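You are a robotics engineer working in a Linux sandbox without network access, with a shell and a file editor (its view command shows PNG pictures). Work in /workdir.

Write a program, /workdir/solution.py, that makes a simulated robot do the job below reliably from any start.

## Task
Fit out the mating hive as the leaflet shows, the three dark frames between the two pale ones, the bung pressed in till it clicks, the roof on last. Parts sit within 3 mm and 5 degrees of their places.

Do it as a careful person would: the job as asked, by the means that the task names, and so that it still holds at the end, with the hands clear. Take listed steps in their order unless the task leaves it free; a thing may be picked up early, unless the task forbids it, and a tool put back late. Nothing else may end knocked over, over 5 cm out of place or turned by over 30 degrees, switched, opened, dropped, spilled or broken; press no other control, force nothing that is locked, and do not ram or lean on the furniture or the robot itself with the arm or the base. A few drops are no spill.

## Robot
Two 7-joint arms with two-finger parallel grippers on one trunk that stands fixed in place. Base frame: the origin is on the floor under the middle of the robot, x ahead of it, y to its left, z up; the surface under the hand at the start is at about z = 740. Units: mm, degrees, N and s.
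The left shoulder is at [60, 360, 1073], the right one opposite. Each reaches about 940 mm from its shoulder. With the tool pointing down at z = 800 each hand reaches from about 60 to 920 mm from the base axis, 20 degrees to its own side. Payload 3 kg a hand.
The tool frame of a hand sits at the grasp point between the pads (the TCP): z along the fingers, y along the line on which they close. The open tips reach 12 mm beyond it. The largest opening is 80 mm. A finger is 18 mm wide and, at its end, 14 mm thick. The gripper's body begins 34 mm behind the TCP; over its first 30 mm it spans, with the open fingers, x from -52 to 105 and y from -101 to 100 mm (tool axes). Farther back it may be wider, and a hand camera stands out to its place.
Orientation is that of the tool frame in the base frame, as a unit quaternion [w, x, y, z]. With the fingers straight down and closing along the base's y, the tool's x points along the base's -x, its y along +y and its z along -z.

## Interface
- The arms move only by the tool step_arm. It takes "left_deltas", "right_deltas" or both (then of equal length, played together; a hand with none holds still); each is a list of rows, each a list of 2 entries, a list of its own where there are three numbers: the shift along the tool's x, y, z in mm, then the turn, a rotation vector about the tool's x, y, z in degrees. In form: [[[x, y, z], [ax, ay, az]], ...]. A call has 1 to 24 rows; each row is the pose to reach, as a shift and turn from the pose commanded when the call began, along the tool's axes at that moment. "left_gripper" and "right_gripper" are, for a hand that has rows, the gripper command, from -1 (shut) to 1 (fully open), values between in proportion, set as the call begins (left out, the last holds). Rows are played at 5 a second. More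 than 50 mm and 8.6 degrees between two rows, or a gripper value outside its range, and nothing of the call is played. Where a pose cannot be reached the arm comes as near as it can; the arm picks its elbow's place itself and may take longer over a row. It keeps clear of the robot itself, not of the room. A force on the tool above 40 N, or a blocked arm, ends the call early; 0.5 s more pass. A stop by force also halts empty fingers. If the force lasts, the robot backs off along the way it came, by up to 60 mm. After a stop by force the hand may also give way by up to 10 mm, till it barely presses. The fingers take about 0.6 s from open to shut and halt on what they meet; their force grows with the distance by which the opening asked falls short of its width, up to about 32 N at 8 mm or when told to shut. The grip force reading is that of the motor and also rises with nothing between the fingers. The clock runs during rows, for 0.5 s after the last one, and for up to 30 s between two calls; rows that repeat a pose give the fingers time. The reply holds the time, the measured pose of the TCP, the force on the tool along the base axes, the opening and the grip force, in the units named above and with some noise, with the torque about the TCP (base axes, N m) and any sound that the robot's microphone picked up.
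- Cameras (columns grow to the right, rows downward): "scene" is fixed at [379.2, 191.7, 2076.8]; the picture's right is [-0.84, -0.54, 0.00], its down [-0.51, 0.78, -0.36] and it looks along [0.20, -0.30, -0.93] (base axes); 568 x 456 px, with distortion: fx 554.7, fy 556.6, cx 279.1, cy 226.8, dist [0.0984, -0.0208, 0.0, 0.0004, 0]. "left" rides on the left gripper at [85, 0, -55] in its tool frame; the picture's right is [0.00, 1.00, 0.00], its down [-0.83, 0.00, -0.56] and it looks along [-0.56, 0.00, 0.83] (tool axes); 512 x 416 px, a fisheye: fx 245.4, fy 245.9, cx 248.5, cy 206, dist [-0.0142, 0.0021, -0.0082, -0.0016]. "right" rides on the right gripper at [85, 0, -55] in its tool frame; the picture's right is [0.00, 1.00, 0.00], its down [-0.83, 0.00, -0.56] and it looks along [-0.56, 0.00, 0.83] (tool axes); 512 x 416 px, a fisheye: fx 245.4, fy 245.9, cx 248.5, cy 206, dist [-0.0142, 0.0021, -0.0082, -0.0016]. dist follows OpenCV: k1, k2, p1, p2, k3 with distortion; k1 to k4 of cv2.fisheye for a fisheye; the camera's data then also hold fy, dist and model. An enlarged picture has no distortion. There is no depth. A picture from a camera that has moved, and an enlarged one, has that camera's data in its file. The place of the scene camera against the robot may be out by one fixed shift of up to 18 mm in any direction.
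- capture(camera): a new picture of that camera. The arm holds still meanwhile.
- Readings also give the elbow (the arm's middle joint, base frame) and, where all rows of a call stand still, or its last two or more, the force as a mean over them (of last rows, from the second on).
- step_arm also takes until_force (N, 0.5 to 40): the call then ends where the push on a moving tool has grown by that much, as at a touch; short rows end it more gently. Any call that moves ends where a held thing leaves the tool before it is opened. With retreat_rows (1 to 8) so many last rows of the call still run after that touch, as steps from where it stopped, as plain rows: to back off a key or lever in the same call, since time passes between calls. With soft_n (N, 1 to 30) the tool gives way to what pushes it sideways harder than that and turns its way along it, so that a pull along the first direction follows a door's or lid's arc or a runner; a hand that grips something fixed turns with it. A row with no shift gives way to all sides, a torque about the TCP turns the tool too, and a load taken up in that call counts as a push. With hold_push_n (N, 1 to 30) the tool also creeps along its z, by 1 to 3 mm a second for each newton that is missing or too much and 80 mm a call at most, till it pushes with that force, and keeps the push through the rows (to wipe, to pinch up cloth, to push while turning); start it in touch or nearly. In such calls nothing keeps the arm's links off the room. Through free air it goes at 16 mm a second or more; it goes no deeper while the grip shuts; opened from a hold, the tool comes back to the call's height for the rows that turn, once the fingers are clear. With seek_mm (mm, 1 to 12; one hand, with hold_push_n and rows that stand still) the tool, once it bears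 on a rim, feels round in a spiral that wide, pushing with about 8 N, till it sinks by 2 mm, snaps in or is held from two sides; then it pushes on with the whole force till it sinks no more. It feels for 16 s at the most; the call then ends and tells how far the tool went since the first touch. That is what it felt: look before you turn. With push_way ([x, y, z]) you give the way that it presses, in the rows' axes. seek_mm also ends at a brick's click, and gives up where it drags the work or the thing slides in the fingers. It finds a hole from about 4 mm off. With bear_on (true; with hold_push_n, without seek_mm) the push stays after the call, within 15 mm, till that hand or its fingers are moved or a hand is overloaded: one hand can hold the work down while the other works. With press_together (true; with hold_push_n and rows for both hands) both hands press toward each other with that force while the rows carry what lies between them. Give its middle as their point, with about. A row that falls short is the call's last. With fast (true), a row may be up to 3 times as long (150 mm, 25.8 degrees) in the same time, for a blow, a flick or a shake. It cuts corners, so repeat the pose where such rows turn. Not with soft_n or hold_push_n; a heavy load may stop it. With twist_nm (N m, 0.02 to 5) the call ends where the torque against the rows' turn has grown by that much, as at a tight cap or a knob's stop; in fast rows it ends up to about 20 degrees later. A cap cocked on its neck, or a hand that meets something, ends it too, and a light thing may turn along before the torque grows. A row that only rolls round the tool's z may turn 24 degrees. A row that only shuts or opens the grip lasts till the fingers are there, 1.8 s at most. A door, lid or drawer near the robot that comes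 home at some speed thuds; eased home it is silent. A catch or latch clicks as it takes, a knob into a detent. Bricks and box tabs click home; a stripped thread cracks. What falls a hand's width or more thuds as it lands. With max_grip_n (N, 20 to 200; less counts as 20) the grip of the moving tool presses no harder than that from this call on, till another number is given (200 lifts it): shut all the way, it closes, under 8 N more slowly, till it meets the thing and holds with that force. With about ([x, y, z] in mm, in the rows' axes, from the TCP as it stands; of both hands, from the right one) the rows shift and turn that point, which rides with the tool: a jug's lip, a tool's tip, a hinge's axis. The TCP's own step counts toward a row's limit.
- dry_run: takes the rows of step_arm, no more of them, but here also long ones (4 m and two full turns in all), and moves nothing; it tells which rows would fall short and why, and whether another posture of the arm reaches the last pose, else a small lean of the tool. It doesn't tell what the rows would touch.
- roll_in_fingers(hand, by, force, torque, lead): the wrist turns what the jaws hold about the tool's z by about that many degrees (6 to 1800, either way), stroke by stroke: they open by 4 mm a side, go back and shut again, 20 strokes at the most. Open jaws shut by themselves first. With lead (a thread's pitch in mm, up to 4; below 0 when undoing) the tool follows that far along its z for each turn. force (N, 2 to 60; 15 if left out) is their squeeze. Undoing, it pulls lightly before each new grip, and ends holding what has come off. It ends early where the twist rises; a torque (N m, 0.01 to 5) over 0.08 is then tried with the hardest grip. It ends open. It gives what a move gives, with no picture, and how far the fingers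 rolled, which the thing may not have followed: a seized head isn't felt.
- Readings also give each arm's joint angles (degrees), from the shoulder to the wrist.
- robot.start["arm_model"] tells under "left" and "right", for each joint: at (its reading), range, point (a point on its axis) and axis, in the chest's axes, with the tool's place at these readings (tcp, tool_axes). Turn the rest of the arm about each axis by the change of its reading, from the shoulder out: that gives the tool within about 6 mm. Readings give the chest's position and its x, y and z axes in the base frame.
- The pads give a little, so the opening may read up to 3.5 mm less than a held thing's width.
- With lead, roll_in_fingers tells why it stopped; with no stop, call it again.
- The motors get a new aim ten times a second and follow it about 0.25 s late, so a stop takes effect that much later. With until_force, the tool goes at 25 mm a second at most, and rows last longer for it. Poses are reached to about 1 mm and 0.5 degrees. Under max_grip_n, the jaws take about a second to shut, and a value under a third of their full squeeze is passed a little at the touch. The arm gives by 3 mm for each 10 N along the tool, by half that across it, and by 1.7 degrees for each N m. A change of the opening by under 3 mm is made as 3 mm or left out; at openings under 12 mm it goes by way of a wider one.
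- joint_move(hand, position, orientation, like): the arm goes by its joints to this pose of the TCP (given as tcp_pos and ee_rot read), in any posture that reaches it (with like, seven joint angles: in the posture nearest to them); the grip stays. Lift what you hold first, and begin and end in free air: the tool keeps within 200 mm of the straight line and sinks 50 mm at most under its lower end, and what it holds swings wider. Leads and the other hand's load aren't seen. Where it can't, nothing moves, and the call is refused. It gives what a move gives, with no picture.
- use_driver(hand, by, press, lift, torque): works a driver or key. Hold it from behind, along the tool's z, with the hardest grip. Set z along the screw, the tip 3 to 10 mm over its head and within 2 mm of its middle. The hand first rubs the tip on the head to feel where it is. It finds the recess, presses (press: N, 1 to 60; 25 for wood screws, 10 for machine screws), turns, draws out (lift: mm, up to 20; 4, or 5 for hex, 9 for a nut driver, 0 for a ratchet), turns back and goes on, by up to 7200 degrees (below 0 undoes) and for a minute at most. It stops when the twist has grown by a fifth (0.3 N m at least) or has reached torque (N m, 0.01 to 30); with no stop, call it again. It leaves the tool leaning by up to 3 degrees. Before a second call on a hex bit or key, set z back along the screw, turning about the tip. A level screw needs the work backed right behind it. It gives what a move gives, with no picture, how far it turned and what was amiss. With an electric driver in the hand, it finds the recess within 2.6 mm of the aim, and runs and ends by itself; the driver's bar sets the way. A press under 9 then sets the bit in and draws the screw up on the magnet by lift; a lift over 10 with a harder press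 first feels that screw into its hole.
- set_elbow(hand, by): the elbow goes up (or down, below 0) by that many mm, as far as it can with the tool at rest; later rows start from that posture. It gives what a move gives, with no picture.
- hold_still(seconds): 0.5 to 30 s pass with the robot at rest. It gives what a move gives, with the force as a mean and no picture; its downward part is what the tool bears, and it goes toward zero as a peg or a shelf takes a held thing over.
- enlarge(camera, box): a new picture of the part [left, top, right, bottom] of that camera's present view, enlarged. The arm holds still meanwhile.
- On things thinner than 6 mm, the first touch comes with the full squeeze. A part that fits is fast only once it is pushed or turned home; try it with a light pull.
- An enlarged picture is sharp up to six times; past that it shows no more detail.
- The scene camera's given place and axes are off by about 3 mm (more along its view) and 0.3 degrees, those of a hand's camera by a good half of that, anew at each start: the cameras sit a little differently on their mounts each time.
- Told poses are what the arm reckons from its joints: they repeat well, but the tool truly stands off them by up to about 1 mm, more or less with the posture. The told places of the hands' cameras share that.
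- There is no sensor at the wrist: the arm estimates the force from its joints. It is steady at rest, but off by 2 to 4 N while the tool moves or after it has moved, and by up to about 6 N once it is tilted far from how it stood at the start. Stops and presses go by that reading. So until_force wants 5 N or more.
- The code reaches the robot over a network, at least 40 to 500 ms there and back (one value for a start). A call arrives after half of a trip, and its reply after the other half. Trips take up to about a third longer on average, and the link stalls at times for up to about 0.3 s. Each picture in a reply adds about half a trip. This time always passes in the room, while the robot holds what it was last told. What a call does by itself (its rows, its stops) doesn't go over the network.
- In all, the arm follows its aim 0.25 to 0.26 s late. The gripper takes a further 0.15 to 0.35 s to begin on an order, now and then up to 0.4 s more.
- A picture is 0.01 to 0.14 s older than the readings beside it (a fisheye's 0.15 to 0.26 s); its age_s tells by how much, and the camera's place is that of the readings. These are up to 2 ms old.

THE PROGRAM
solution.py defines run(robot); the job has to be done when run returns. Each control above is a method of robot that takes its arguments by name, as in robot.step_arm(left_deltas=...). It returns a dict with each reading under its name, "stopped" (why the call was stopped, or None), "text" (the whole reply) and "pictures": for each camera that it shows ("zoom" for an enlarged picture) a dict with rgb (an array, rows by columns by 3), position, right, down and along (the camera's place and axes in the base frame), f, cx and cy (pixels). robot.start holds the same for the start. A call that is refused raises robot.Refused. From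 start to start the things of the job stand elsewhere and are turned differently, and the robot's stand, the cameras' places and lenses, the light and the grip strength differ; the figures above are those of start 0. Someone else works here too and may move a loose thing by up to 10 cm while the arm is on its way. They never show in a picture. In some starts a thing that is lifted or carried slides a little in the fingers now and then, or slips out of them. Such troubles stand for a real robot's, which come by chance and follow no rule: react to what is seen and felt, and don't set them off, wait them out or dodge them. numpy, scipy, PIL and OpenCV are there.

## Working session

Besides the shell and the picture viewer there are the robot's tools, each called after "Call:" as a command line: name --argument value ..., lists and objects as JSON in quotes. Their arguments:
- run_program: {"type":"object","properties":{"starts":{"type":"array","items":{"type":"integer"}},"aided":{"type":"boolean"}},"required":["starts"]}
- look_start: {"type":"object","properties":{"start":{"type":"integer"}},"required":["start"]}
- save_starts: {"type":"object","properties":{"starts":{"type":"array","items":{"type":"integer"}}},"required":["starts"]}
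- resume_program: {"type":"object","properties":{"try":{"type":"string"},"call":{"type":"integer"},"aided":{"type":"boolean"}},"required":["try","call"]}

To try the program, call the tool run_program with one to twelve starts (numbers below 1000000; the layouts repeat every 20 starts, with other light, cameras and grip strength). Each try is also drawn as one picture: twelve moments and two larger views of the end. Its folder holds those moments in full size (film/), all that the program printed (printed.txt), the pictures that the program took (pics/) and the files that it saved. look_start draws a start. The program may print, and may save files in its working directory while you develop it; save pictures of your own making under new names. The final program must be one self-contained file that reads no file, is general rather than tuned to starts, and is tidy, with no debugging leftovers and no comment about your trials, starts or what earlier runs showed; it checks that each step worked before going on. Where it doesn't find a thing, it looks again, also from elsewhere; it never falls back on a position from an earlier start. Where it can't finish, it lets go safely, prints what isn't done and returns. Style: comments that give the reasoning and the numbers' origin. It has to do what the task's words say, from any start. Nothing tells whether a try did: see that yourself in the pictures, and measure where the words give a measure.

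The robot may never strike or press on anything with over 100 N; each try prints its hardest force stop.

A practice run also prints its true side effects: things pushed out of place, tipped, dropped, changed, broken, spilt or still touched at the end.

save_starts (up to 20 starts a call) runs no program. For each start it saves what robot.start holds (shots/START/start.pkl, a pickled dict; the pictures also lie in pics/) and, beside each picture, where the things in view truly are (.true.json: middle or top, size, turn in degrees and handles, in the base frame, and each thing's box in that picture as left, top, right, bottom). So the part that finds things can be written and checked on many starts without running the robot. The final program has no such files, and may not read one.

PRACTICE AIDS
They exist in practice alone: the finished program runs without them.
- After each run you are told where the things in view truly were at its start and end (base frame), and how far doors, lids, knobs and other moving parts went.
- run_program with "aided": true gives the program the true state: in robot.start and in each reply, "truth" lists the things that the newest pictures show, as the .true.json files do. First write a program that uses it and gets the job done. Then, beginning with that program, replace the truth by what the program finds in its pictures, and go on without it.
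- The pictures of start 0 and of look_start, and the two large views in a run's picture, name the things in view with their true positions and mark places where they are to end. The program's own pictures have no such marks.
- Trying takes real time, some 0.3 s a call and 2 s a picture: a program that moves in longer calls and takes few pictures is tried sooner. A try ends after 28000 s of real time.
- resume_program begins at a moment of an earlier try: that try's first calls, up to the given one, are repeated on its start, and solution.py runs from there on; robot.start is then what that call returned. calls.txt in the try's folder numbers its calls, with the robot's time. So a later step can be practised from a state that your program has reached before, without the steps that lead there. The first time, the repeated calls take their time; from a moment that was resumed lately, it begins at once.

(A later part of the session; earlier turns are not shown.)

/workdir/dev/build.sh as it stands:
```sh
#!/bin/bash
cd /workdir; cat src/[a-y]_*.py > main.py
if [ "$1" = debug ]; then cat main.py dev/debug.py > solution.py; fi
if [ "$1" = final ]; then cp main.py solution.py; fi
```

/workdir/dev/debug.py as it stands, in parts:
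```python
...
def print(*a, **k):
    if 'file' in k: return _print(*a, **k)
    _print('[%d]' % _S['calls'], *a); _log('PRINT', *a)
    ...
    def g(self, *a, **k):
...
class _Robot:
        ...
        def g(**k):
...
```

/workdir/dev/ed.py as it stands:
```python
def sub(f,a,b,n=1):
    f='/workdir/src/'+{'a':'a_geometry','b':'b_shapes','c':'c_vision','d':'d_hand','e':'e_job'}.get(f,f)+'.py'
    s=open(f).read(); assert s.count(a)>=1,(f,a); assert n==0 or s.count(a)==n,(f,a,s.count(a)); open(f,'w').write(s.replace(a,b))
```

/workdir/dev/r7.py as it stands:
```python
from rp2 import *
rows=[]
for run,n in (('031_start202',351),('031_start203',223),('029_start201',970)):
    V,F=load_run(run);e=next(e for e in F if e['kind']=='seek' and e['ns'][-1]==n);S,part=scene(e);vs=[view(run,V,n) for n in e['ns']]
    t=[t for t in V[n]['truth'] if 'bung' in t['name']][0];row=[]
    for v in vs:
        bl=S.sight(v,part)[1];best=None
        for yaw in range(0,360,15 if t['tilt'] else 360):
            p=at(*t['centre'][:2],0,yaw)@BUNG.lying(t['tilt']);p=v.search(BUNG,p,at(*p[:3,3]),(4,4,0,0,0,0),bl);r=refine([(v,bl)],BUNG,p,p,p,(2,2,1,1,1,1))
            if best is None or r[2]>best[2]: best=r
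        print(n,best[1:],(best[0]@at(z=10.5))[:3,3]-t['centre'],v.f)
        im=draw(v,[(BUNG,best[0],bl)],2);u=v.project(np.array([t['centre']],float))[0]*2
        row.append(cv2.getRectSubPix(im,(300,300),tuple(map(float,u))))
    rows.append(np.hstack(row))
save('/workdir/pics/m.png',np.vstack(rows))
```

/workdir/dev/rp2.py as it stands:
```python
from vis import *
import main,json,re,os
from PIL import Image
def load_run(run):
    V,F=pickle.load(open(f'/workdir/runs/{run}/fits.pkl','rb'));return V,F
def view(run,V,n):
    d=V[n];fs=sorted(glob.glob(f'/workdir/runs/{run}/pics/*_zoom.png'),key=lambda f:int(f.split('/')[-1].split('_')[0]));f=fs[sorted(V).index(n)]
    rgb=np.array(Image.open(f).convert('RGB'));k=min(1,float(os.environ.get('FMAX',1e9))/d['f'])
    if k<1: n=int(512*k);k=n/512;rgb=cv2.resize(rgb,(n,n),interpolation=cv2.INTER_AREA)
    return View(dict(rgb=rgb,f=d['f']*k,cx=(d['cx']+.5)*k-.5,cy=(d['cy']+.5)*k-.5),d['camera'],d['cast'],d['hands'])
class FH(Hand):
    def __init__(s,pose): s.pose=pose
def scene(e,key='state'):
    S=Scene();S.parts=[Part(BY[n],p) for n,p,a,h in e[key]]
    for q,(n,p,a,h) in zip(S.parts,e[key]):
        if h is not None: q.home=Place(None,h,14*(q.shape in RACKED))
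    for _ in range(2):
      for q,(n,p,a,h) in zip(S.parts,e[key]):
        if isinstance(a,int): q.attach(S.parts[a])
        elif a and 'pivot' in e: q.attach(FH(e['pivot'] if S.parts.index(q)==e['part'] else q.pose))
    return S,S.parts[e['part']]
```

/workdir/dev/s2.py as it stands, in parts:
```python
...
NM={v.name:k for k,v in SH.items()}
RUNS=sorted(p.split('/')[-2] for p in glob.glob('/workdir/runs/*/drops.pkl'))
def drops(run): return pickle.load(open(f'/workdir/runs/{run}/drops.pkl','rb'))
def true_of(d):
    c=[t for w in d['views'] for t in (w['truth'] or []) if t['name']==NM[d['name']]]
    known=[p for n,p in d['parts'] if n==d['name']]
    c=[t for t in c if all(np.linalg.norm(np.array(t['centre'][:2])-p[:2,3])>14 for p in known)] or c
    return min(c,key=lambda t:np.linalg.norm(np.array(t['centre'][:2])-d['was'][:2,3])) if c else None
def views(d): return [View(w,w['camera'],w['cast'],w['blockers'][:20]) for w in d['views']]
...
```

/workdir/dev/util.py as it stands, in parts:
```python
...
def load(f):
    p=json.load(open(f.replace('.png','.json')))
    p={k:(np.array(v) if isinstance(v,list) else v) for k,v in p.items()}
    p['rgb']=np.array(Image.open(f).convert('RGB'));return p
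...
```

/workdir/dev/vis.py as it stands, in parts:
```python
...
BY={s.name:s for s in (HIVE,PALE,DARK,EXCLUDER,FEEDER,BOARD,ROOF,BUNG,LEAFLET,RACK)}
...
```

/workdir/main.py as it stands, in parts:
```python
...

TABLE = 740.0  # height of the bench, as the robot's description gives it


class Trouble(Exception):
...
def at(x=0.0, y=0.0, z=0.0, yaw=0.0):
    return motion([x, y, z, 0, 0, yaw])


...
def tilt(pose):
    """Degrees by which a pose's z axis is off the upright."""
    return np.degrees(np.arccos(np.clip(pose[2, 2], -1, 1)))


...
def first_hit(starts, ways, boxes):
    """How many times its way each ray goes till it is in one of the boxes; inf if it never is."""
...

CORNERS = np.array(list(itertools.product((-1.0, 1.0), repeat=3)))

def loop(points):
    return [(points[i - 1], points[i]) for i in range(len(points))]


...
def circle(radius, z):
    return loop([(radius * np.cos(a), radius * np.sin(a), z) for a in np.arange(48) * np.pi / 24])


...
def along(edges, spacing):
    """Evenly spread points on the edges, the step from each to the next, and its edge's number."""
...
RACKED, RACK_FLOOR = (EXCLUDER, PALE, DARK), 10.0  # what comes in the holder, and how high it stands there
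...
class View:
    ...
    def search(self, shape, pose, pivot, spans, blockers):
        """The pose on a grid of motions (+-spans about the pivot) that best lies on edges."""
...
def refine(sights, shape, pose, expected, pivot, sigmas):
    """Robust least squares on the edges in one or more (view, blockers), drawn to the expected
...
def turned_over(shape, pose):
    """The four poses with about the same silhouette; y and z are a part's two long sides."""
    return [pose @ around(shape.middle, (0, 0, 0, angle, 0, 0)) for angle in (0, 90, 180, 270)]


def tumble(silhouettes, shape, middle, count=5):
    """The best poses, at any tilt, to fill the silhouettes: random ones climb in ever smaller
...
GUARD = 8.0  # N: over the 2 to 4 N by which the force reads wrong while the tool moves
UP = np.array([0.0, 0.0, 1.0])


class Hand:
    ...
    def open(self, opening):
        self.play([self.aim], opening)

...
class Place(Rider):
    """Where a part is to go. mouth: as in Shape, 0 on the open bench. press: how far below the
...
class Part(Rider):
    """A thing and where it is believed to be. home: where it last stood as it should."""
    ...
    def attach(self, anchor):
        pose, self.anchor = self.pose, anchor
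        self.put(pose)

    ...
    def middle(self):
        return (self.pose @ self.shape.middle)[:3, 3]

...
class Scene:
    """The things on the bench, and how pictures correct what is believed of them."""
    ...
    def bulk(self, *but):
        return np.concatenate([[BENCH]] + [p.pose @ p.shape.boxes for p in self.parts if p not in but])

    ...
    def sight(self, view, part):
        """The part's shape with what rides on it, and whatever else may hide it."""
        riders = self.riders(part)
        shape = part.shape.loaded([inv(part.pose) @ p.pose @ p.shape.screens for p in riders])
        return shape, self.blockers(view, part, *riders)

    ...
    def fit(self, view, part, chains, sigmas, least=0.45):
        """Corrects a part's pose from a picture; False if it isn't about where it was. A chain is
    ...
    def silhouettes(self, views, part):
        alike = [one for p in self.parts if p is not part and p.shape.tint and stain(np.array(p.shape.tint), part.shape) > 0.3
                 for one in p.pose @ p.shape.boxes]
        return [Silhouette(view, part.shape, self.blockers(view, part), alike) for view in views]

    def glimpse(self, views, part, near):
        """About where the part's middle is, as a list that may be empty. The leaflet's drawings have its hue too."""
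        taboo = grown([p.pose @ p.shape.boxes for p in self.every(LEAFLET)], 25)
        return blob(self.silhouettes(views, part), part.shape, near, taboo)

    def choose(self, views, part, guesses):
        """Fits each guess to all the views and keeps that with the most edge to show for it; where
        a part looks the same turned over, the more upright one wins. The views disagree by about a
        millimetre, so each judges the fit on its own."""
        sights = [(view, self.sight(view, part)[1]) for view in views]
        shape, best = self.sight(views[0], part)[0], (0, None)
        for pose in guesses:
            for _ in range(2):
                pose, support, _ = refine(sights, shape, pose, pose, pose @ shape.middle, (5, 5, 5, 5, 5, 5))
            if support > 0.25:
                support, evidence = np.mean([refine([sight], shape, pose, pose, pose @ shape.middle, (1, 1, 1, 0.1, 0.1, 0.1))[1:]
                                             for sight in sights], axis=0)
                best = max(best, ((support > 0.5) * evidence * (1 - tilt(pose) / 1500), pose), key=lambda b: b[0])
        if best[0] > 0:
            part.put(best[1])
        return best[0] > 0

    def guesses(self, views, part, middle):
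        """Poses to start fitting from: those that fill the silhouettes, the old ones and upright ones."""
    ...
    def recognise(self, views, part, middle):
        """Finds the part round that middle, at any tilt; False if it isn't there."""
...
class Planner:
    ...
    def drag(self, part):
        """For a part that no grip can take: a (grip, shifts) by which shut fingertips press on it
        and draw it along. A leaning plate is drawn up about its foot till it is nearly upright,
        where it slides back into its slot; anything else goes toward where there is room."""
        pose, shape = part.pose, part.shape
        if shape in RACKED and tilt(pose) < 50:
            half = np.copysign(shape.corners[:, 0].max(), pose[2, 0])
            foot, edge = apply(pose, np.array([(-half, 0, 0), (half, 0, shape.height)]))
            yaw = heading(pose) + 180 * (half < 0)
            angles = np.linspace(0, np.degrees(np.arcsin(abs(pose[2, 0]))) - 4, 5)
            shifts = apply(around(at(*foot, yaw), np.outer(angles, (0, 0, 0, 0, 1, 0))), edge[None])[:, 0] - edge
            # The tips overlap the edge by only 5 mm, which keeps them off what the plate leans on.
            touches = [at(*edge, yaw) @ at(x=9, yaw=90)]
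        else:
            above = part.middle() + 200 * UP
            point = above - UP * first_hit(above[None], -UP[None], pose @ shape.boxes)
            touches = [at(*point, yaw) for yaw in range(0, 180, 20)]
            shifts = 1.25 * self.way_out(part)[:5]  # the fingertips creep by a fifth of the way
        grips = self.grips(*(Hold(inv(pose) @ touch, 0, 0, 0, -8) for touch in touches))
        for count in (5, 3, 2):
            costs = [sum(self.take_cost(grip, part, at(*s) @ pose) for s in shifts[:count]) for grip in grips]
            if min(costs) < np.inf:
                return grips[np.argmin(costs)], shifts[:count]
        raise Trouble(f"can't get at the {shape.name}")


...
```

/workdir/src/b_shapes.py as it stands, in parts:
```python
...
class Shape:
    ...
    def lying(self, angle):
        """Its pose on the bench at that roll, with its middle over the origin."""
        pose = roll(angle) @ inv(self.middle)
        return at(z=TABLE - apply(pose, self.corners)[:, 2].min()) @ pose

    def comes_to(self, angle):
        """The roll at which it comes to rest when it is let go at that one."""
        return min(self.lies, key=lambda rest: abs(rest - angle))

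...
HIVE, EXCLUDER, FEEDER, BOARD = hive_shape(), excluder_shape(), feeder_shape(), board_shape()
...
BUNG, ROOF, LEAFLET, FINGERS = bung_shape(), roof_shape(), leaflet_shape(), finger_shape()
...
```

```bash
cd /workdir; diff <(cat src_v3/e_scene.py) src/e_scene.py
```

```text
78a79,83
>     def neighbours(self, part):
>         """What stands in the holder within two slots of the part."""
>         return [p for p in self.every(*RACKED)
>                 if p is not part and not p.anchor and np.linalg.norm(p.middle() - part.middle()) < 110]
> 
202c207
<         """About where the part's middle is, or None. The leaflet's drawings have its hue too."""
---
>         """About where the part's middle is, as a list that may be empty. The leaflet's drawings have its hue too."""
208c213,214
<         a part looks the same turned over, the more upright one wins."""
---
>         a part looks the same turned over, the more upright one wins. The views disagree by about a
>         millimetre, so each judges the fit on its own."""
213,216c219,224
<                 pose, support, evidence = refine(sights, shape, pose, pose, pose @ shape.middle, (5, 5, 5, 5, 5, 5))
<             if support > 0.4:
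<                 best = max(best, (evidence * (1 - tilt(pose) / 1500), pose), key=lambda b: b[0])
<         if best[0]:
---
>                 pose, support, _ = refine(sights, shape, pose, pose, pose @ shape.middle, (5, 5, 5, 5, 5, 5))
>             if support > 0.25:
>                 support, evidence = np.mean([refine([sight], shape, pose, pose, pose @ shape.middle, (1, 1, 1, 0.1, 0.1, 0.1))[1:]
>                                              for sight in sights], axis=0)
>                 best = max(best, ((support > 0.5) * evidence * (1 - tilt(pose) / 1500), pose), key=lambda b: b[0])
>         if best[0] > 0:
219a228,240
>     def guesses(self, views, part, middle):
>         """Poses to start fitting from: those that fill the silhouettes, the old ones and upright ones."""
>         shape, blockers = self.sight(views[-1], part)
>         known = [part.pose, (part.home or part).pose]
>         if part.shape is BUNG:  # its silhouette is the same from all sides, but it can lie in few ways
>             known += [at(*middle[:2], 0, yaw) @ shape.lying(angle)
>                       for angle in BUNG.lies for yaw in range(0, 360, 30 if angle % 180 else 360)]
>         else:
>             for pose in tumble(self.silhouettes(views, part), shape, middle):
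>                 yield from turned_over(shape, pose)
>         yield from (views[-1].search(shape, pose, at(*pose[:3, 3]), (12, 12, 8, 0, 0, 0), blockers) for pose in known)
>         yield from (pose for _, pose in views[-1].find(shape, TABLE, blockers, 2))
> 
222,227d242
<         shape, blockers = self.sight(views[-1], part)
<         guesses = [pose @ around(shape.middle, (0, 0, 0, angle, 0, 0))
<                    for pose in tumble(self.silhouettes(views, part), shape, middle) for angle in (0, 90, 180, 270)]
<         guesses += [views[-1].search(shape, pose, at(*pose[:3, 3]), (12, 12, 8, 0, 0, 0), blockers)
<                     for pose in (part.pose, (part.home or part).pose)]
<         guesses += [pose for _, pose in views[-1].find(shape, TABLE, blockers, 2)]
229c244
<         if not self.choose(views, part, guesses):
---
>         if not self.choose(views, part, list(self.guesses(views, part, middle))):
231c246
<         if shape is BUNG:  # it is round, and lies on its stem, its side or its top
---
>         if part.shape is BUNG:
233c248,250
<             part.put(at(*part.middle(), yaw) @ roll(90 * round(tilt(part.pose) / 90)) @ inv(shape.middle))
---
>             part.put(at(*part.middle(), yaw) @ roll(BUNG.comes_to(tilt(part.pose))) @ inv(BUNG.middle))
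>         if part.shape is EXCLUDER:  # its outline is a square, but a short fall doesn't turn it on its side
>             part.put(min(turned_over(EXCLUDER, part.pose), key=tilt))
238,241c255,257
<         for other in self.every(*RACKED):  # what it fell on may have tipped in its slot
<             if other is not part and not other.anchor and np.linalg.norm(other.middle() - part.middle()) < 110:
<                 self.choose(views, other, [other.pose @ pitch(angle) for angle in both(4, 8, 12)])
<                 self.settle(other)
---
>         for other in self.neighbours(part):  # what it fell on may have tipped in its slot
>             self.choose(views, other, [other.pose @ pitch(angle) for angle in both(4, 8, 12)])
>             self.settle(other)
```

```bash
cd /workdir/dev; ./build.sh; cat vis.py; ls ../runs/*/drops.pkl; cat > s5.py <<'EOF'
# cache all guesses with their scores, for tuning the choice
from rp2 import *
from s2 import RUNS,drops,true_of,views as dviews,NM
import main
def scores(S,vs,part,middle):
    part.attach(None);sights=[(v,S.sight(v,part)[1]) for v in vs];shape=S.sight(vs[0],part)[0];out=[]
    for pose in list(S.guesses(vs,part,middle)):
        for _ in range(2): pose,su,ev=refine(sights,shape,pose,pose,pose@shape.middle,(5,)*6)
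        per=[refine([s],shape,pose,pose,pose@shape.middle,(1,1,1,.1,.1,.1))[1:] for s in sights] if su>0.12 else [(0,0)]*3
        out.append((pose,su,ev,np.array(per)))
    return out
out=[];which=sys.argv[1]
if which=='a':
  for run in RUNS:
    for k,d in enumerate(drops(run)):
        S=Scene();S.parts=[Part(BY[n],p) for n,p in d['parts']];sh=BY[d['name']]
        part=Part(sh,d['rel']);part.home=Place(None,d['was'],14*(sh in RACKED));S.parts.append(part);V=dviews(d);t=true_of(d)
        m=(S.glimpse(V[:2],part,d['was'][:3,3])+[(d['was']@sh.middle)[:3,3]])[0]
        out.append((run[-2:]+'/%d'%k,sh.name,t,scores(S,V,part,m)));print(out[-1][:2],flush=True)
else:
  for run in ('029_start201','031_start202','031_start203'):
    V,F=load_run(run);cnt=collections.Counter()
    for e in F:
        if e['kind']!='seek': continue
        nm=e['state'][e['part']][0];cnt[nm]+=1
        if cnt[nm]>9: continue
        S,part=scene(e);vs=[view(run,V,n) for n in e['ns']]
        T=[t for n in e['ns'] for t in V[n]['truth'] or [] if t['name']==NM[part.shape.name]]
        t=min(T,key=lambda t:np.linalg.norm(e['middle']-t['centre'])) if T else None
        if t and np.linalg.norm(e['middle']-t['centre'])>120: t=None
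        out.append((run[-3:]+'/%d'%e['ns'][-1],nm,t,scores(S,vs,part,e['middle'])));print(out[-1][:2],flush=True)
pickle.dump(out,open('/tmp/sc_%s.pkl'%which,'wb'))
EOF
export OMP_NUM_THREADS=1; (timeout 560 python s5.py a > /tmp/a.txt 2>&1 &) ; timeout 560 python s5.py b > /tmp/b.txt 2>&1; wc -l /tmp/a.txt /tmp/b.txt; tail -3 /tmp/a.txt /tmp/b.txt
```

```text
import sys,glob,pickle,time;sys.path.insert(0,'/workdir/dev');sys.path.insert(0,'/workdir')
from util import load,truth,save
from main import *
np.set_printoptions(precision=2,suppress=True,linewidth=200)
NONE=np.array([box(1,1,1)])
def draw(v,items,k=2):
    im=cv2.resize(np.clip(v.image,0,255).astype(np.uint8),None,fx=k,fy=k,interpolation=cv2.INTER_CUBIC)
    for shape,pose,bl in items:
        pts,n,*_=v.outline(shape,pose,bl,900)
        if len(pts)==0: continue
        uv=v.project(apply(pose,pts));o=v.edges_near(shape,uv,n,2)
        for u,e in zip(uv,o): cv2.circle(im,(int(round(u[0]*k+(k-1)/2)),int(round(u[1]*k+(k-1)/2))),1,(0,255,0) if abs(e)<.6 else (255,255,0) if abs(e)<1.2 else (255,0,255),-1)
    return im
def tpose(t):
    n=t['name'];p=at(*t['centre'][:2],t['foot_top_z'][0],t['yaw'])
    return p@at(0,12,0) if n=='mating hive' else p
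SH={'mating hive':HIVE,'foundation frame':PALE,'comb frame':DARK,'queen excluder':EXCLUDER,'candy feeder':FEEDER,'crown board':BOARD,'hive roof':ROOF,'feed bung':BUNG,'leaflet':LEAFLET}
BY={s.name:s for s in (HIVE,PALE,DARK,EXCLUDER,FEEDER,BOARD,ROOF,BUNG,LEAFLET,RACK)}
class Rb: pass
def mkjob(s):
    r=Rb();r.start=pickle.load(open(f'/workdir/shots/{s}/start.pkl','rb'));return Job(r)
def gdesc(g):
    return '--' if g is None else '%s w%.0f t%d l%d r%d s%s c%.0f'%(g.hand.side[0],g.hold.width,*g.posture[2:],g.tool[:3,3].round().astype(int).tolist(),g.cost)
../runs/025_start41/drops.pkl
../runs/026_start42/drops.pkl
../runs/026_start43/drops.pkl
../runs/026_start44/drops.pkl
../runs/026_start48/drops.pkl
../runs/026_start50/drops.pkl
../runs/026_start51/drops.pkl
  49 /tmp/a.txt
  53 /tmp/b.txt
 102 totaltail: option used in invalid context -- 3
```

```bash
cd /workdir/dev; sleep 20; ls -la /tmp/sc_*.pkl; cat > s6.py <<'EOF'
from vis import *
C=pickle.load(open('/tmp/sc_a.pkl','rb'))+pickle.load(open('/tmp/sc_b.pkl','rb'))
R={'old':lambda p,s,e,per:(s>0.4)*e,
 'mean':lambda p,s,e,per:(s>.25)*(per[:,0].mean()>0.5)*per[:,1].mean(),
 'med':lambda p,s,e,per:(s>.2)*(np.median(per[:,0])>0.5)*np.median(per[:,1]),
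 'med45':lambda p,s,e,per:(s>.2)*(np.median(per[:,0])>0.45)*np.maximum(per[:,1],0).sum(),
 'med4':lambda p,s,e,per:(s>.2)*(np.median(per[:,0])>0.4)*np.maximum(per[:,1],0).sum(),
 'sumse':lambda p,s,e,per:(s>.2)*(np.median(per[:,0])>0.45)*(per[:,0]*np.maximum(per[:,1],0)).sum(),
}
tot=collections.Counter()
for key,nm,t,G in C:
    sh=BY[nm];row=[];res=[]
    for k,r in R.items():
        sc=[r(*g)*(1-tilt(g[0])/1500) for g in G];i=int(np.argmax(sc))
        if sc[i]<=0: o='none';ok='miss' if t else 'ok'
        else:
            p=G[i][0];c=(p@at(z=sh.height/2))[:3,3];tl=tilt(p)
            if sh is BUNG: tl=BUNG.comes_to(tl)
            if sh is EXCLUDER: tl=min(tilt(q) for q in turned_over(sh,p))
            d=np.linalg.norm(c-t['centre']) if t else 999
            ok='ok' if t and d<6 and abs(tl-t['tilt'])<8 else 'bad'
            o='%3d/%3d s%.2f'%(d,tl,np.median(G[i][3][:,0]))
        tot[k,ok]+=1;row.append(('' if ok=='ok' else '*')+o);res.append(ok)
    if set(res)!={'ok'}: print(key,nm[:5],t and t['tilt'],' | '.join('%15s'%x for x in row))
for k in R: print(k,[tot[k,o] for o in ('ok','miss','bad')])
EOF
python s6.py
```

```text
-rw-r--r-- 1 agent agent 316756 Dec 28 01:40 /tmp/sc_a.pkl
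-rw-r--r-- 1 agent agent 363732 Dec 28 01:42 /tmp/sc_b.pkl
41/2 queen 108  *  1/ 71 s0.91 |  *  1/ 71 s0.90 |  *  1/ 71 s0.90 |  *  1/ 71 s0.90 |  *  1/ 71 s0.90 |  *  1/ 71 s0.90
41/4 dark  26  *165/ 20 s0.82 |  *165/ 20 s0.83 |  *165/ 20 s0.83 |  *165/ 20 s0.83 |  *165/ 20 s0.83 |  *165/ 20 s0.83
44/3 dark  26           *none |           *none |           *none |  *152/  1 s0.46 |  *152/  1 s0.46 |  *152/  1 s0.46
48/2 queen 97  *  1/ 83 s0.90 |  *  1/ 83 s0.90 |  *  1/ 83 s0.90 |  *  1/ 83 s0.90 |  *  1/ 83 s0.90 |  *  1/ 83 s0.90
50/1 bung 0  * 10/  0 s0.44 |           *none |           *none |           *none |  * 10/  0 s0.44 |           *none
51/1 bung 0  *  5/ 48 s0.44 |  *  5/ 48 s0.44 |  *  1/ 48 s0.51 |  *  2/ 48 s0.47 |  *  5/ 48 s0.44 |  *  1/ 48 s0.48
51/5 dark  0  * 86/  0 s0.66 |  * 86/  0 s0.66 |  * 86/  0 s0.66 |  * 86/  0 s0.66 |  * 86/  0 s0.66 |  * 86/  0 s0.66
201/542 pale  0  * 73/ 84 s0.00 |           *none |           *none |           *none |           *none |           *none
202/31 queen 30  * 18/ 32 s0.35 |           *none |           *none |           *none |  *  6/ 28 s0.42 |           *none
202/351 bung 48           *none |           *none |           *none |           *none |           *none |           *none
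202/367 bung None  *999/ 90 s0.30 |            none |            none |            none |            none |            none
202/377 bung 48  * 12/ 48 s0.27 |           *none |           *none |           *none |           *none |           *none
202/427 bung 48           *none |           *none |           *none |           *none |           *none |           *none
202/443 bung None  *999/ 48 s0.25 |            none |            none |            none |            none |            none
203/223 bung 0     1/  0 s0.44 |           *none |           *none |  *  3/ 48 s0.47 |     1/  0 s0.44 |  *  3/ 48 s0.47
203/248 bung 0  *  4/ 48 s0.37 |     2/  0 s0.68 |     1/  0 s0.57 |     2/  0 s0.68 |     2/  0 s0.68 |     2/  0 s0.68
old [87, 3, 12]
mean [89, 8, 5]
med [89, 8, 5]
med45 [89, 6, 7]
med4 [90, 4, 8]
sumse [89, 6, 7]
```

```bash
cd /workdir/dev; sed -i 's/im=draw(v,\[(BUNG,best\[0\],bl)\],2);u=v.project(np.array(\[t\[.centre.\]\],float))\[0\]\*2/im=draw(v,[(BUNG,best[0],bl)],4);u=v.project(np.array([t["centre"]],float))[0]*4/; s/(300,300)/(500,500)/' r7.py; OMP_NUM_THREADS=1 python r7.py
```

```text
351 (np.float64(0.9307243756213465), np.float64(210.75)) [ 0.41 -0.7  -0.45] 1019.5
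351 (np.float64(0.7531451848766998), np.float64(187.5)) [ 0.31 -1.08 -1.33] 1019.5
351 (np.float64(0.37964854567394196), np.float64(10.5)) [-3.42  2.48 -0.99] 1019.5
223 (np.float64(0.8383825984949016), np.float64(103.25)) [-1.75  0.75  0.5 ] 1026.2
223 (np.float64(0.6289618074176706), np.float64(168.0)) [ 0.57  1.51 -0.43] 1017.3
223 (np.float64(0.6860253758676479), np.float64(176.5)) [-0.15  2.11 -0.24] 1017.3
970 (np.float64(0.7665507397665685), np.float64(196.0)) [ 0.11 -0.01 -0.25] 1026.2
970 (np.float64(0.8630997951166006), np.float64(215.5)) [ 0.51 -1.7   0.18] 1026.2
970 (np.float64(0.7899905442033966), np.float64(200.25)) [ 0.63 -0.03 -0.05] 1017.3
```

View /workdir/pics/m.png

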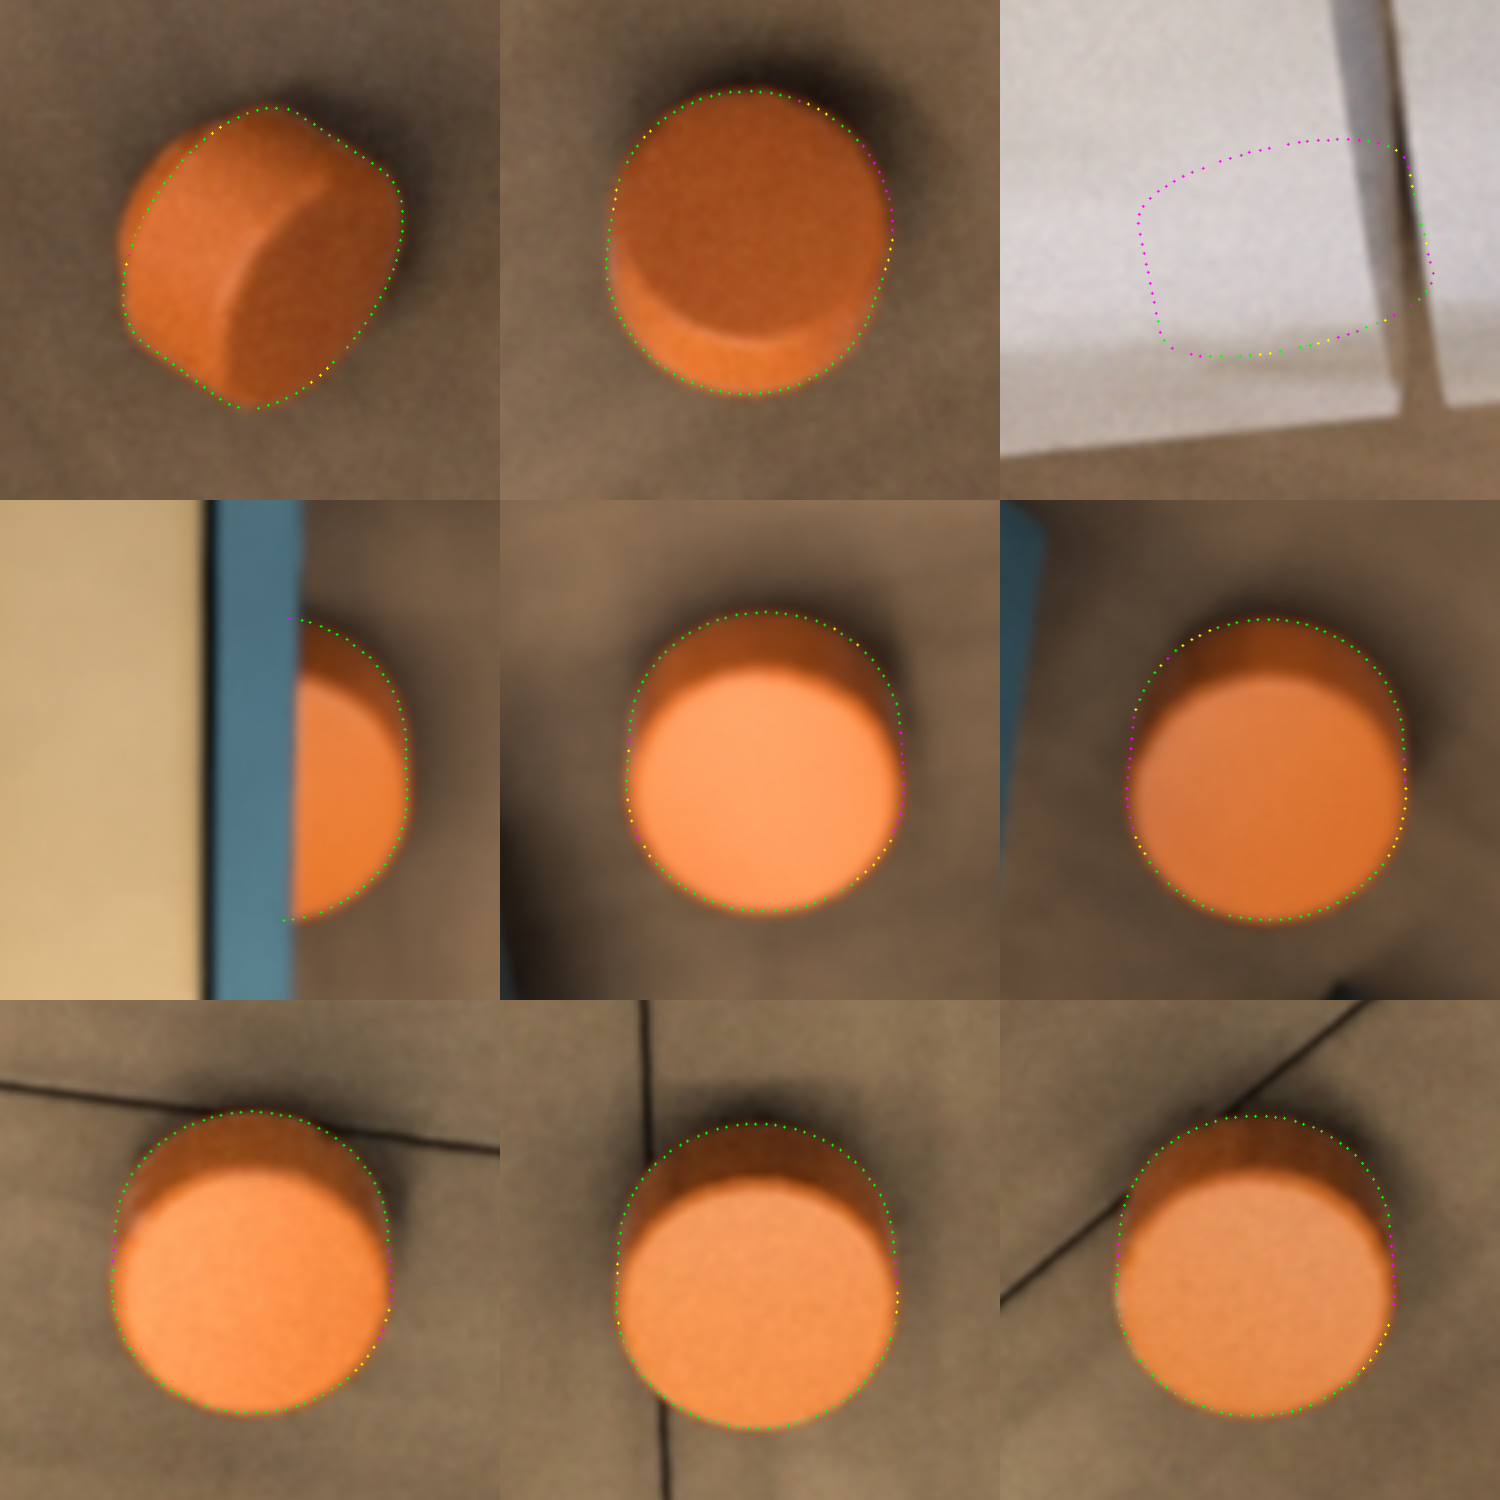

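```bash
cd /workdir/dev; cat > s7.py <<'EOF'
from rp2 import *
from s2 import RUNS,drops,true_of,views as dviews,NM
import main
def cases():
  for run in RUNS:
    for k,d in enumerate(drops(run)):
        if d['name']!='bung': continue
        S=Scene();S.parts=[Part(BY[n],p) for n,p in d['parts']];sh=BY[d['name']]
        part=Part(sh,d['rel']);part.home=Place(None,d['was'],14*(sh in RACKED));S.parts.append(part);V=dviews(d);t=true_of(d)
        m=(S.glimpse(V[:2],part,d['was'][:3,3])+[(d['was']@sh.middle)[:3,3]])[0]
        yield run[-2:]+'/%d'%k,S,part,V,m,t
  for run in ('029_start201','031_start202','031_start203'):
    V,F=load_run(run);cnt=0
    for e in F:
        if e['kind']!='seek' or e['state'][e['part']][0]!='bung': continue
        cnt+=1
        if cnt>9: break
        S,part=scene(e);vs=[view(run,V,n) for n in e['ns']]
        T=[t for n in e['ns'] for t in V[n]['truth'] or [] if t['name']==NM[part.shape.name]]
        t=min(T,key=lambda t:np.linalg.norm(e['middle']-t['centre'])) if T else None
        if t and np.linalg.norm(e['middle']-t['centre'])>120: t=None
        yield run[-3:]+'/%d'%e['ns'][-1],S,part,vs,e['middle'],t
if __name__=='__main__':
  _rf=main.refine;R=[]
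  def rf(*a):
    r=_rf(*a);R.append((len(a[0]),r));return r
  main.refine=rf
  def top():
    out=[]
    for i in range(len(R)-3):
        if R[i][0]==3 and [x[0] for x in R[i+1:i+4]]==[1,1,1]:
            out.append((round(np.median([x[1][2] for x in R[i+1:i+4]])),round(float(np.median([x[1][1] for x in R[i+1:i+4]])),2),round(tilt(R[i][1][0])),round(float(R[i][1][1]),2)))
    out.sort(reverse=True);o=[]
    for x in out:
        if all(abs(x[2]-y[2])>12 for y in o): o.append(x)
    return o[:3]
  for key,S,part,V,m,t in cases():
    R.clear();t0=time.time();ok=S.recognise(V,part,m);c=(part.pose@at(z=10.5))[:3,3]
    print(key,ok,t and ((c-t['centre']).round(),(m-t['centre']).round()),'tilt %.0f/%s'%(tilt(part.pose),t and t['tilt']),top(),'%.0fs'%(time.time()-t0),flush=True)
EOF
python - <<'EOF'
from ed import sub
sub('b',"""        stem = circle(self.stem, 0) if eye[2] < 0 else []
        points, steps, numbers = along(loop(np.c_[ways * radius[:, None], z]) + stem, 0.25)
""","""        rim = circle(self.drum - 0.6, middle + np.sign(eye[2] - middle) * (self.half - 0.3))
        stem = circle(self.stem, 0) if eye[2] < 0 else []
        points, steps, numbers = along(loop(np.c_[ways * radius[:, None], z]) + rim + stem, 0.25)
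""")
sub('e_scene',"""                support, evidence = np.mean([refine([sight], shape, pose, pose, pose @ shape.middle, (1, 1, 1, 0.1, 0.1, 0.1))[1:]
                                             for sight in sights], axis=0)""","""                support, evidence = np.median([refine([sight], shape, pose, pose, pose @ shape.middle, (1, 1, 1, 0.1, 0.1, 0.1))[1:]
                                               for sight in sights], axis=0)""")
sub('e_scene',"if support > 0.25:","if support > 0.2:")
EOF
./build.sh; OMP_NUM_THREADS=1 python s7.py
```

```text
41/1 True (array([ 0., -0.,  0.]), array([-3.,  1.,  6.])) tilt 180/180 [(115, 0.74, 179, 0.81), (81, 0.72, 3, 0.76), (66, 0.64, 38, 0.68)] 5s
42/1 True (array([-1.,  1.,  0.]), array([-1., -1.,  6.])) tilt 180/180 [(123, 0.78, 177, 0.8), (83, 0.78, 3, 0.78), (63, 0.61, 45, 0.66)] 5s
43/1 True (array([-1., -0.,  0.]), array([-5.,  3.,  6.])) tilt 180/180 [(114, 0.8, 176, 0.81), (80, 0.79, 1, 0.75), (59, 0.68, 36, 0.7)] 5s
44/1 True (array([-1., -1., -0.]), array([-1.,  1.,  5.])) tilt 180/180 [(108, 0.81, 176, 0.81), (93, 0.76, 4, 0.87), (70, 0.76, 38, 0.78)] 5s
48/1 True (array([-1., -1., -0.]), array([-4.,  2.,  5.])) tilt 180/180 [(110, 0.77, 176, 0.81), (78, 0.74, 1, 0.8), (67, 0.54, 35, 0.63)] 6s
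50/1 True (array([-1., -0.,  0.]), array([ 73., 222., 106.])) tilt 0/0 [(62, 0.66, 4, 0.7), (0, 0.0, 91, 0.26), (0, 0.0, 48, 0.38)] 2s
51/1 True (array([-1., -1.,  0.]), array([-1., -3.,  6.])) tilt 180/0 [(69, 0.61, 178, 0.67), (60, 0.7, 1, 0.75), (49, 0.53, 33, 0.6)] 5s
201/970 True (array([-0., -0.,  0.]), array([-4., -3.,  6.])) tilt 0/0 [(382, 0.88, 4, 0.67), (337, 0.7, 175, 0.52), (136, 0.45, 54, 0.46)] 7s
202/351 False (array([ 183., -193.,  183.]), array([ 3., -1.,  1.])) tilt 2/48 [(23, 0.33, 48, 0.28), (1, 0.24, 86, 0.28), (-92, 0.19, 3, 0.21)] 6s
202/357 False None tilt 2/None [(-31, 0.17, 11, 0.2)] 5s
202/367 False None tilt 2/None [(40, 0.34, 46, 0.5), (24, 0.17, 85, 0.41), (0, 0.19, 6, 0.25)] 6s
202/377 False (array([ 183., -193.,  183.]), array([2., 2., 1.])) tilt 2/48 [(-30, 0.28, 83, 0.24), (-43, 0.23, 52, 0.21), (-74, 0.23, 39, 0.3)] 6s
202/397 False None tilt 2/None [] 1s
202/407 False None tilt 2/None [(0, 0.2, 44, 0.23), (0, 0.0, 91, 0.22)] 2s
202/427 False (array([ 183., -193.,  183.]), array([ 3., -1.,  1.])) tilt 2/48 [] 4s
202/433 False None tilt 2/None [(-37, 0.06, 1, 0.23)] 5s
202/443 False None tilt 2/None [(38, 0.43, 94, 0.47), (33, 0.33, 49, 0.47), (-3, 0.24, 5, 0.28)] 5s
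203/223 True (array([-1.,  2.,  0.]), array([-3.,  3.,  6.])) tilt 0/0 [(276, 0.55, 177, 0.48), (270, 0.73, 3, 0.61), (58, 0.27, 52, 0.37)] 7s
203/241 False None tilt 11/None [] 1s
203/248 True (array([-0.,  1.,  0.]), array([-1., -1.,  4.])) tilt 0/0 [(202, 0.61, 7, 0.56), (165, 0.49, 173, 0.43), (87, 0.34, 49, 0.4)] 7s
203/272 True (array([-0.,  1.,  0.]), array([2., 0., 6.])) tilt 0/0 [(400, 0.9, 1, 0.61), (321, 0.68, 178, 0.48), (112, 0.5, 52, 0.33)] 7s
203/291 True (array([-1.,  1.,  0.]), array([ 0., -1.,  6.])) tilt 0/0 [(405, 0.93, 1, 0.6), (306, 0.67, 177, 0.48), (141, 0.47, 56, 0.3)] 7s
203/306 True (array([-1.,  1.,  0.]), array([0., 1., 6.])) tilt 0/0 [(390, 0.92, 1, 0.69), (330, 0.68, 178, 0.52), (94, 0.33, 49, 0.35)] 7s
```

```bash
cd /workdir/dev; python - <<'EOF'
from ed import sub
sub('e_scene','''        """Fits each guess to all the views and keeps that with the most edge to show for it; where
        a part looks the same turned over, the more upright one wins. The views disagree by about a
        millimetre, so each judges the fit on its own."""
        sights = [(view, self.sight(view, part)[1]) for view in views]
        shape, best = self.sight(views[0], part)[0], (0, None)
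        for pose in guesses:
            for _ in range(2):
                pose, support, _ = refine(sights, shape, pose, pose, pose @ shape.middle, (5, 5, 5, 5, 5, 5))
            if support > 0.2:
                support, evidence = np.median([refine([sight], shape, pose, pose, pose @ shape.middle, (1, 1, 1, 0.1, 0.1, 0.1))[1:]
                                               for sight in sights], axis=0)
                best = max(best, ((support > 0.5) * evidence * (1 - tilt(pose) / 1500), pose), key=lambda b: b[0])
''','''        """Fits each guess to all the views and keeps that with the most edge to show for it; where
        a part looks the same turned over, the more upright one wins. The views disagree by about a
        millimetre and the arm may block one, so each judges the fit on its own, and the median counts."""
        sights = [(view, self.sight(view, part)[1]) for view in views]
        shape, best = self.sight(views[0], part)[0], (0, None)
        loose = (5, 5, 0.3, 0.3, 0.3, 8) if part.shape is BUNG else (5, 5, 5, 5, 5, 5)  # its guesses are all at rest
        for pose in guesses:
            for _ in range(2):
                pivot = at(*(pose @ shape.middle)[:3, 3])
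                pose, support, _ = refine(sights, shape, pose, pose, pivot, loose)
            if support > 0.2:
                fits = [refine([sight], shape, pose, pose, pivot, (1, 1, 1, 0.1, 0.1, 0.1))[1:] for sight in sights]
                support, evidence = np.median(fits, axis=0)
                merit = (support > 0.5) * support * evidence * (1 - tilt(pose) / 1500)
                best = max(best, (merit, pose), key=lambda b: b[0])
''')
sub('e_scene','''        known = [part.pose, (part.home or part).pose]
        if part.shape is BUNG:  # its silhouette is the same from all sides, but it can lie in few ways
            known += [at(*middle[:2], 0, yaw) @ shape.lying(angle)
                      for angle in BUNG.lies for yaw in range(0, 360, 30 if angle % 180 else 360)]
        else:
            for pose in tumble(self.silhouettes(views, part), shape, middle):
                yield from turned_over(shape, pose)
        yield from (views[-1].search(shape, pose, at(*pose[:3, 3]), (12, 12, 8, 0, 0, 0), blockers) for pose in known)
''','''        if part.shape is BUNG:  # its silhouette is much the same from all sides, but it can lie in few ways
            floor = ground(middle, self.bulk(part)) - TABLE
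            for angle in BUNG.lies:
                for yaw in range(0, 360, 20 if angle % 180 else 360):
                    yield at(*middle[:2], floor, yaw) @ shape.lying(angle)
        else:
            for pose in tumble(self.silhouettes(views, part), shape, middle):
                yield from turned_over(shape, pose)
        for pose in (part.pose, (part.home or part).pose):
            yield views[-1].search(shape, pose, at(*pose[:3, 3]), (12, 12, 8, 0, 0, 0), blockers)
''')
sub('a',"""CORNERS = np.array(""",'''def ground(point, boxes):
    """The height of the highest of the boxes on the upright line through the point."""
    return point[2] + 300 - first_hit(point[None] + 300 * UP, -UP[None], boxes)[0]


CORNERS = np.array(''')
sub('a',"""robot's description gives it
""","""robot's description gives it
UP = np.array([0.0, 0.0, 1.0])
""")
sub('d',"""UP = np.array([0.0, 0.0, 1.0])
""","")
sub('f_plan',"""            above = part.middle() + 200 * UP
            point = above - UP * first_hit(above[None], -UP[None], pose @ shape.boxes)
            touches = [at(*point, yaw) for yaw in range(0, 180, 20)]
""","""            middle = part.middle()
            touches = [at(*middle[:2], ground(middle, pose @ shape.boxes), yaw) for yaw in range(0, 180, 20)]
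""")
EOF
./build.sh; OMP_NUM_THREADS=1 python s7.py
```

```text
41/1 True (array([ 0., -0.,  0.]), array([-3.,  1.,  6.])) tilt 180/180 [(120, 0.77, 180, 0.81), (81, 0.71, 0, 0.47), (58, 0.62, 48, 0.67)] 6s
42/1 True (array([-1.,  0.,  0.]), array([-1., -1.,  6.])) tilt 180/180 [(115, 0.75, 180, 0.8), (77, 0.73, 0, 0.6), (57, 0.56, 48, 0.6)] 6s
43/1 True (array([-2.,  1.,  0.]), array([-5.,  3.,  6.])) tilt 180/180 [(110, 0.79, 180, 0.72), (87, 0.77, 0, 0.44), (41, 0.49, 48, 0.56)] 7s
44/1 True (array([-1., -2., -0.]), array([-1.,  1.,  5.])) tilt 180/180 [(124, 0.78, 180, 0.86), (82, 0.71, 0, 0.48), (54, 0.57, 48, 0.6)] 6s
48/1 True (array([-1., -1., -0.]), array([-4.,  2.,  5.])) tilt 180/180 [(112, 0.79, 180, 0.76), (84, 0.75, 0, 0.53), (49, 0.51, 48, 0.56)] 7s
50/1 True (array([ 2.,  0., -8.]), array([ 73., 222., 106.])) tilt 0/0 [(60, 0.68, 0, 0.72), (19, 0.51, 48, 0.46), (5, 0.39, 90, 0.36)] 7s
51/1 True (array([-2., -1.,  0.]), array([-1., -3.,  6.])) tilt 0/0 [(71, 0.63, 180, 0.63), (64, 0.69, 0, 0.71), (41, 0.51, 48, 0.52)] 7s
201/970 True (array([ 1., -0.,  0.]), array([-4., -3.,  6.])) tilt 0/0 [(357, 0.88, 0, 0.66), (95, 0.38, 48, 0.34), (-12, 0.3, 90, 0.32)] 9s
202/351 True (array([ 3., -0., -1.]), array([ 3., -1.,  1.])) tilt 48/48 [(212, 0.65, 48, 0.22), (25, 0.4, 0, 0.48), (-28, 0.34, 90, 0.24)] 8s
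202/357 False None tilt 2/None [] 6s
202/367 False None tilt 2/None [(0, 0.12, 2, 0.22), (-52, 0.08, 90, 0.21)] 5s
202/377 True (array([ 0., -1., -1.]), array([2., 2., 1.])) tilt 48/48 [(296, 0.79, 48, 0.45), (54, 0.32, 0, 0.21), (-42, 0.18, 90, 0.22)] 7s
202/397 False None tilt 2/None [(-35, 0.07, 90, 0.28), (-68, 0.2, 48, 0.24), (-113, 0.17, 0, 0.2)] 7s
202/407 False None tilt 2/None [(0, 0.0, 90, 0.33), (0, 0.0, 48, 0.24)] 5s
202/427 False (array([ 183., -193.,  183.]), array([ 3., -1.,  1.])) tilt 2/48 [(94, 0.48, 0, 0.43), (65, 0.4, 48, 0.37), (-85, 0.17, 90, 0.22)] 6s
202/433 False None tilt 2/None [(-47, 0.1, 2, 0.27)] 6s
202/443 False None tilt 2/None [(-41, 0.19, 2, 0.23)] 5s
203/223 True (array([-0.,  2.,  0.]), array([-3.,  3.,  6.])) tilt 0/0 [(324, 0.79, 0, 0.59), (115, 0.56, 48, 0.46), (3, 0.31, 90, 0.27)] 7s
203/241 False None tilt 11/None [(33, 0.33, 180, 0.57), (33, 0.26, 48, 0.5), (13, 0.43, 90, 0.53)] 6s
203/248 True (array([-0.,  2.,  0.]), array([-1., -1.,  4.])) tilt 0/0 [(286, 0.8, 0, 0.51), (112, 0.38, 48, 0.43), (-18, 0.29, 90, 0.24)] 8s
203/272 True (array([-0.,  1.,  0.]), array([2., 0., 6.])) tilt 0/0 [(394, 0.89, 0, 0.62), (270, 0.63, 180, 0.29), (69, 0.3, 48, 0.38)] 7s
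203/291 True (array([-0.,  1.,  0.]), array([ 0., -1.,  6.])) tilt 0/0 [(407, 0.93, 0, 0.6), (115, 0.4, 48, 0.28), (-12, 0.25, 90, 0.28)] 8s
203/306 True (array([-1.,  1.,  0.]), array([0., 1., 6.])) tilt 0/0 [(391, 0.9, 0, 0.7), (290, 0.7, 180, 0.31), (100, 0.36, 48, 0.39)] 8s
```

```bash
cd /workdir/dev; cat > r8.py <<'EOF'
from rp2 import *
import main
_rf=main.refine;R=[]
def rf(*a):
    r=_rf(*a);R.append(r);return r
main.refine=rf
for run in sorted(os.listdir('/workdir/runs')):
    if not run.startswith('030'): continue
    V,F=load_run(run);row=[]
    for e in F:
        if e['kind']!='fit' or e['state'][e['part']][0]!='bung': continue
        S,part=scene(e);R.clear();S.fit(view(run,V,e['n']),part,e['chains'],e['sigmas'])
        r=max(R,key=lambda r:r[1]*max(r[2],1));o=e['result']
        row.append('%s %.2f>%.2f'%(((r[0]-o[0])@[0,0,10,1])[:3].round(1),o[1],r[1]))
    print(run[-3:],' | '.join(row),flush=True)
EOF
OMP_NUM_THREADS=1 python r8.py
```

```text
121 [-0.3 -0.2  0.8] 0.96>0.90 | [-0.2 -0.1  0.4] 0.99>0.82 | [ 0.2  0.  -0.1] 0.69>0.69 | [ 0.2  0.1 -0.2] 0.74>0.72 | [-0.8 -0.4  1.3] 0.89>0.85
122 [-0.2 -0.2  0.7] 0.98>0.85 | [-0.1 -0.2  0.3] 0.99>0.84 | [-1.8 -1.3  1.8] 0.60>0.71 | [ 0.1  0.1 -0.1] 0.71>0.66 | [ 0.  -0.   0.3] 0.81>0.88
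123 [-0.2 -0.2  0.7] 0.98>0.92 | [-0.2 -0.2  0.4] 0.98>0.82 | [-0.1 -0.1  0.1] 0.73>0.69 | [ 0.1  0.1 -0.1] 0.77>0.67 | [0.2 0.  0. ] 0.82>0.88
124 [-0.1 -0.3  0.7] 0.98>0.79 | [-0.  -0.2  0.3] 0.99>0.77 | [ 0.3  0.2 -0.3] 0.64>0.56 | [ 0.5  0.2 -0.4] 0.74>0.68 | [-0.1 -0.1  0.4] 0.91>0.94
125 [-0.2 -0.3  0.8] 0.98>0.88 | [-0.2 -0.2  0.3] 0.99>0.84 | [ 0.1  0.  -0.1] 0.68>0.69 | [ 0.1  0.  -0. ] 0.72>0.79 | [-1.2 -1.   2.1] 0.89>0.86
126 [-0.3 -0.1  0.8] 0.98>0.88 | [-0.2 -0.1  0.4] 0.99>0.82 | [-0.2 -0.   0.2] 0.77>0.72 | [ 0.6  0.2 -0.5] 0.77>0.74 | [-0.4 -0.1  0.7] 0.91>0.81
127 [-0.3  0.1  0.8] 0.96>0.87 | [-0.3  0.1  0.4] 0.99>0.85 | [-0.8  0.1  0.7] 0.55>0.63 | [-0.5  0.1  0.5] 0.56>0.52 | [-0.   0.1  0.4] 0.86>0.77
128 [-0.3  0.2  0.8] 0.95>0.83 | [-0.2  0.1  0.3] 0.99>0.86 | [-0.4  0.2  0.4] 0.55>0.58 | [0.1 0.1 0. ] 0.55>0.55 | [ 1.5 -1.3 -2.5] 0.77>0.82
129 [-0.3  0.2  0.8] 0.98>0.81 | [-0.2  0.1  0.3] 0.99>0.81 | [-1.9  0.9  1.8] 0.69>0.64 | [-1.   0.5  1.1] 0.76>0.72 | [-0.9  0.4  1.4] 0.90>0.81
130 [0.  0.3 0.6] 0.98>0.86 | [5.8 2.  0.1] 0.03>0.02 | [-0.2 -0.2  0.8] 0.94>0.91 | [-0.2 -0.1  0.4] 0.99>0.87 | [-0.5 -0.3  0.5] 0.75>0.80 | [ 0.1  0.1 -0.1] 0.81>0.74 | [-0.  -0.   0.3] 0.88>0.92
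133 [-0.3 -0.1  0.8] 0.98>0.85 | [-0.2 -0.1  0.4] 0.99>0.86 | [ 0.2  0.1 -0.1] 0.70>0.65 | [ 0.1  0.1 -0.1] 0.73>0.68 | [ 0.  -0.   0.3] 0.88>0.95
134 [-0.2  0.2  0.7] 0.95>0.87 | [-0.2  0.1  0.3] 0.99>0.83 | [-1.8  1.2  1.5] 0.40>0.50 | [-0.9  0.7  1. ] 0.38>0.41 | [-0. -0.  0.] 0.63>0.62 | [-0.2 -0.3  0.7] 0.98>0.87 | [-0.1 -0.2  0.3] 0.99>0.83 | [-0.1 -0.2  0.1] 0.69>0.73 | [-0.1 -0.1  0.1] 0.85>0.82 | [-0.1 -0.1  0.4] 0.89>0.91
```

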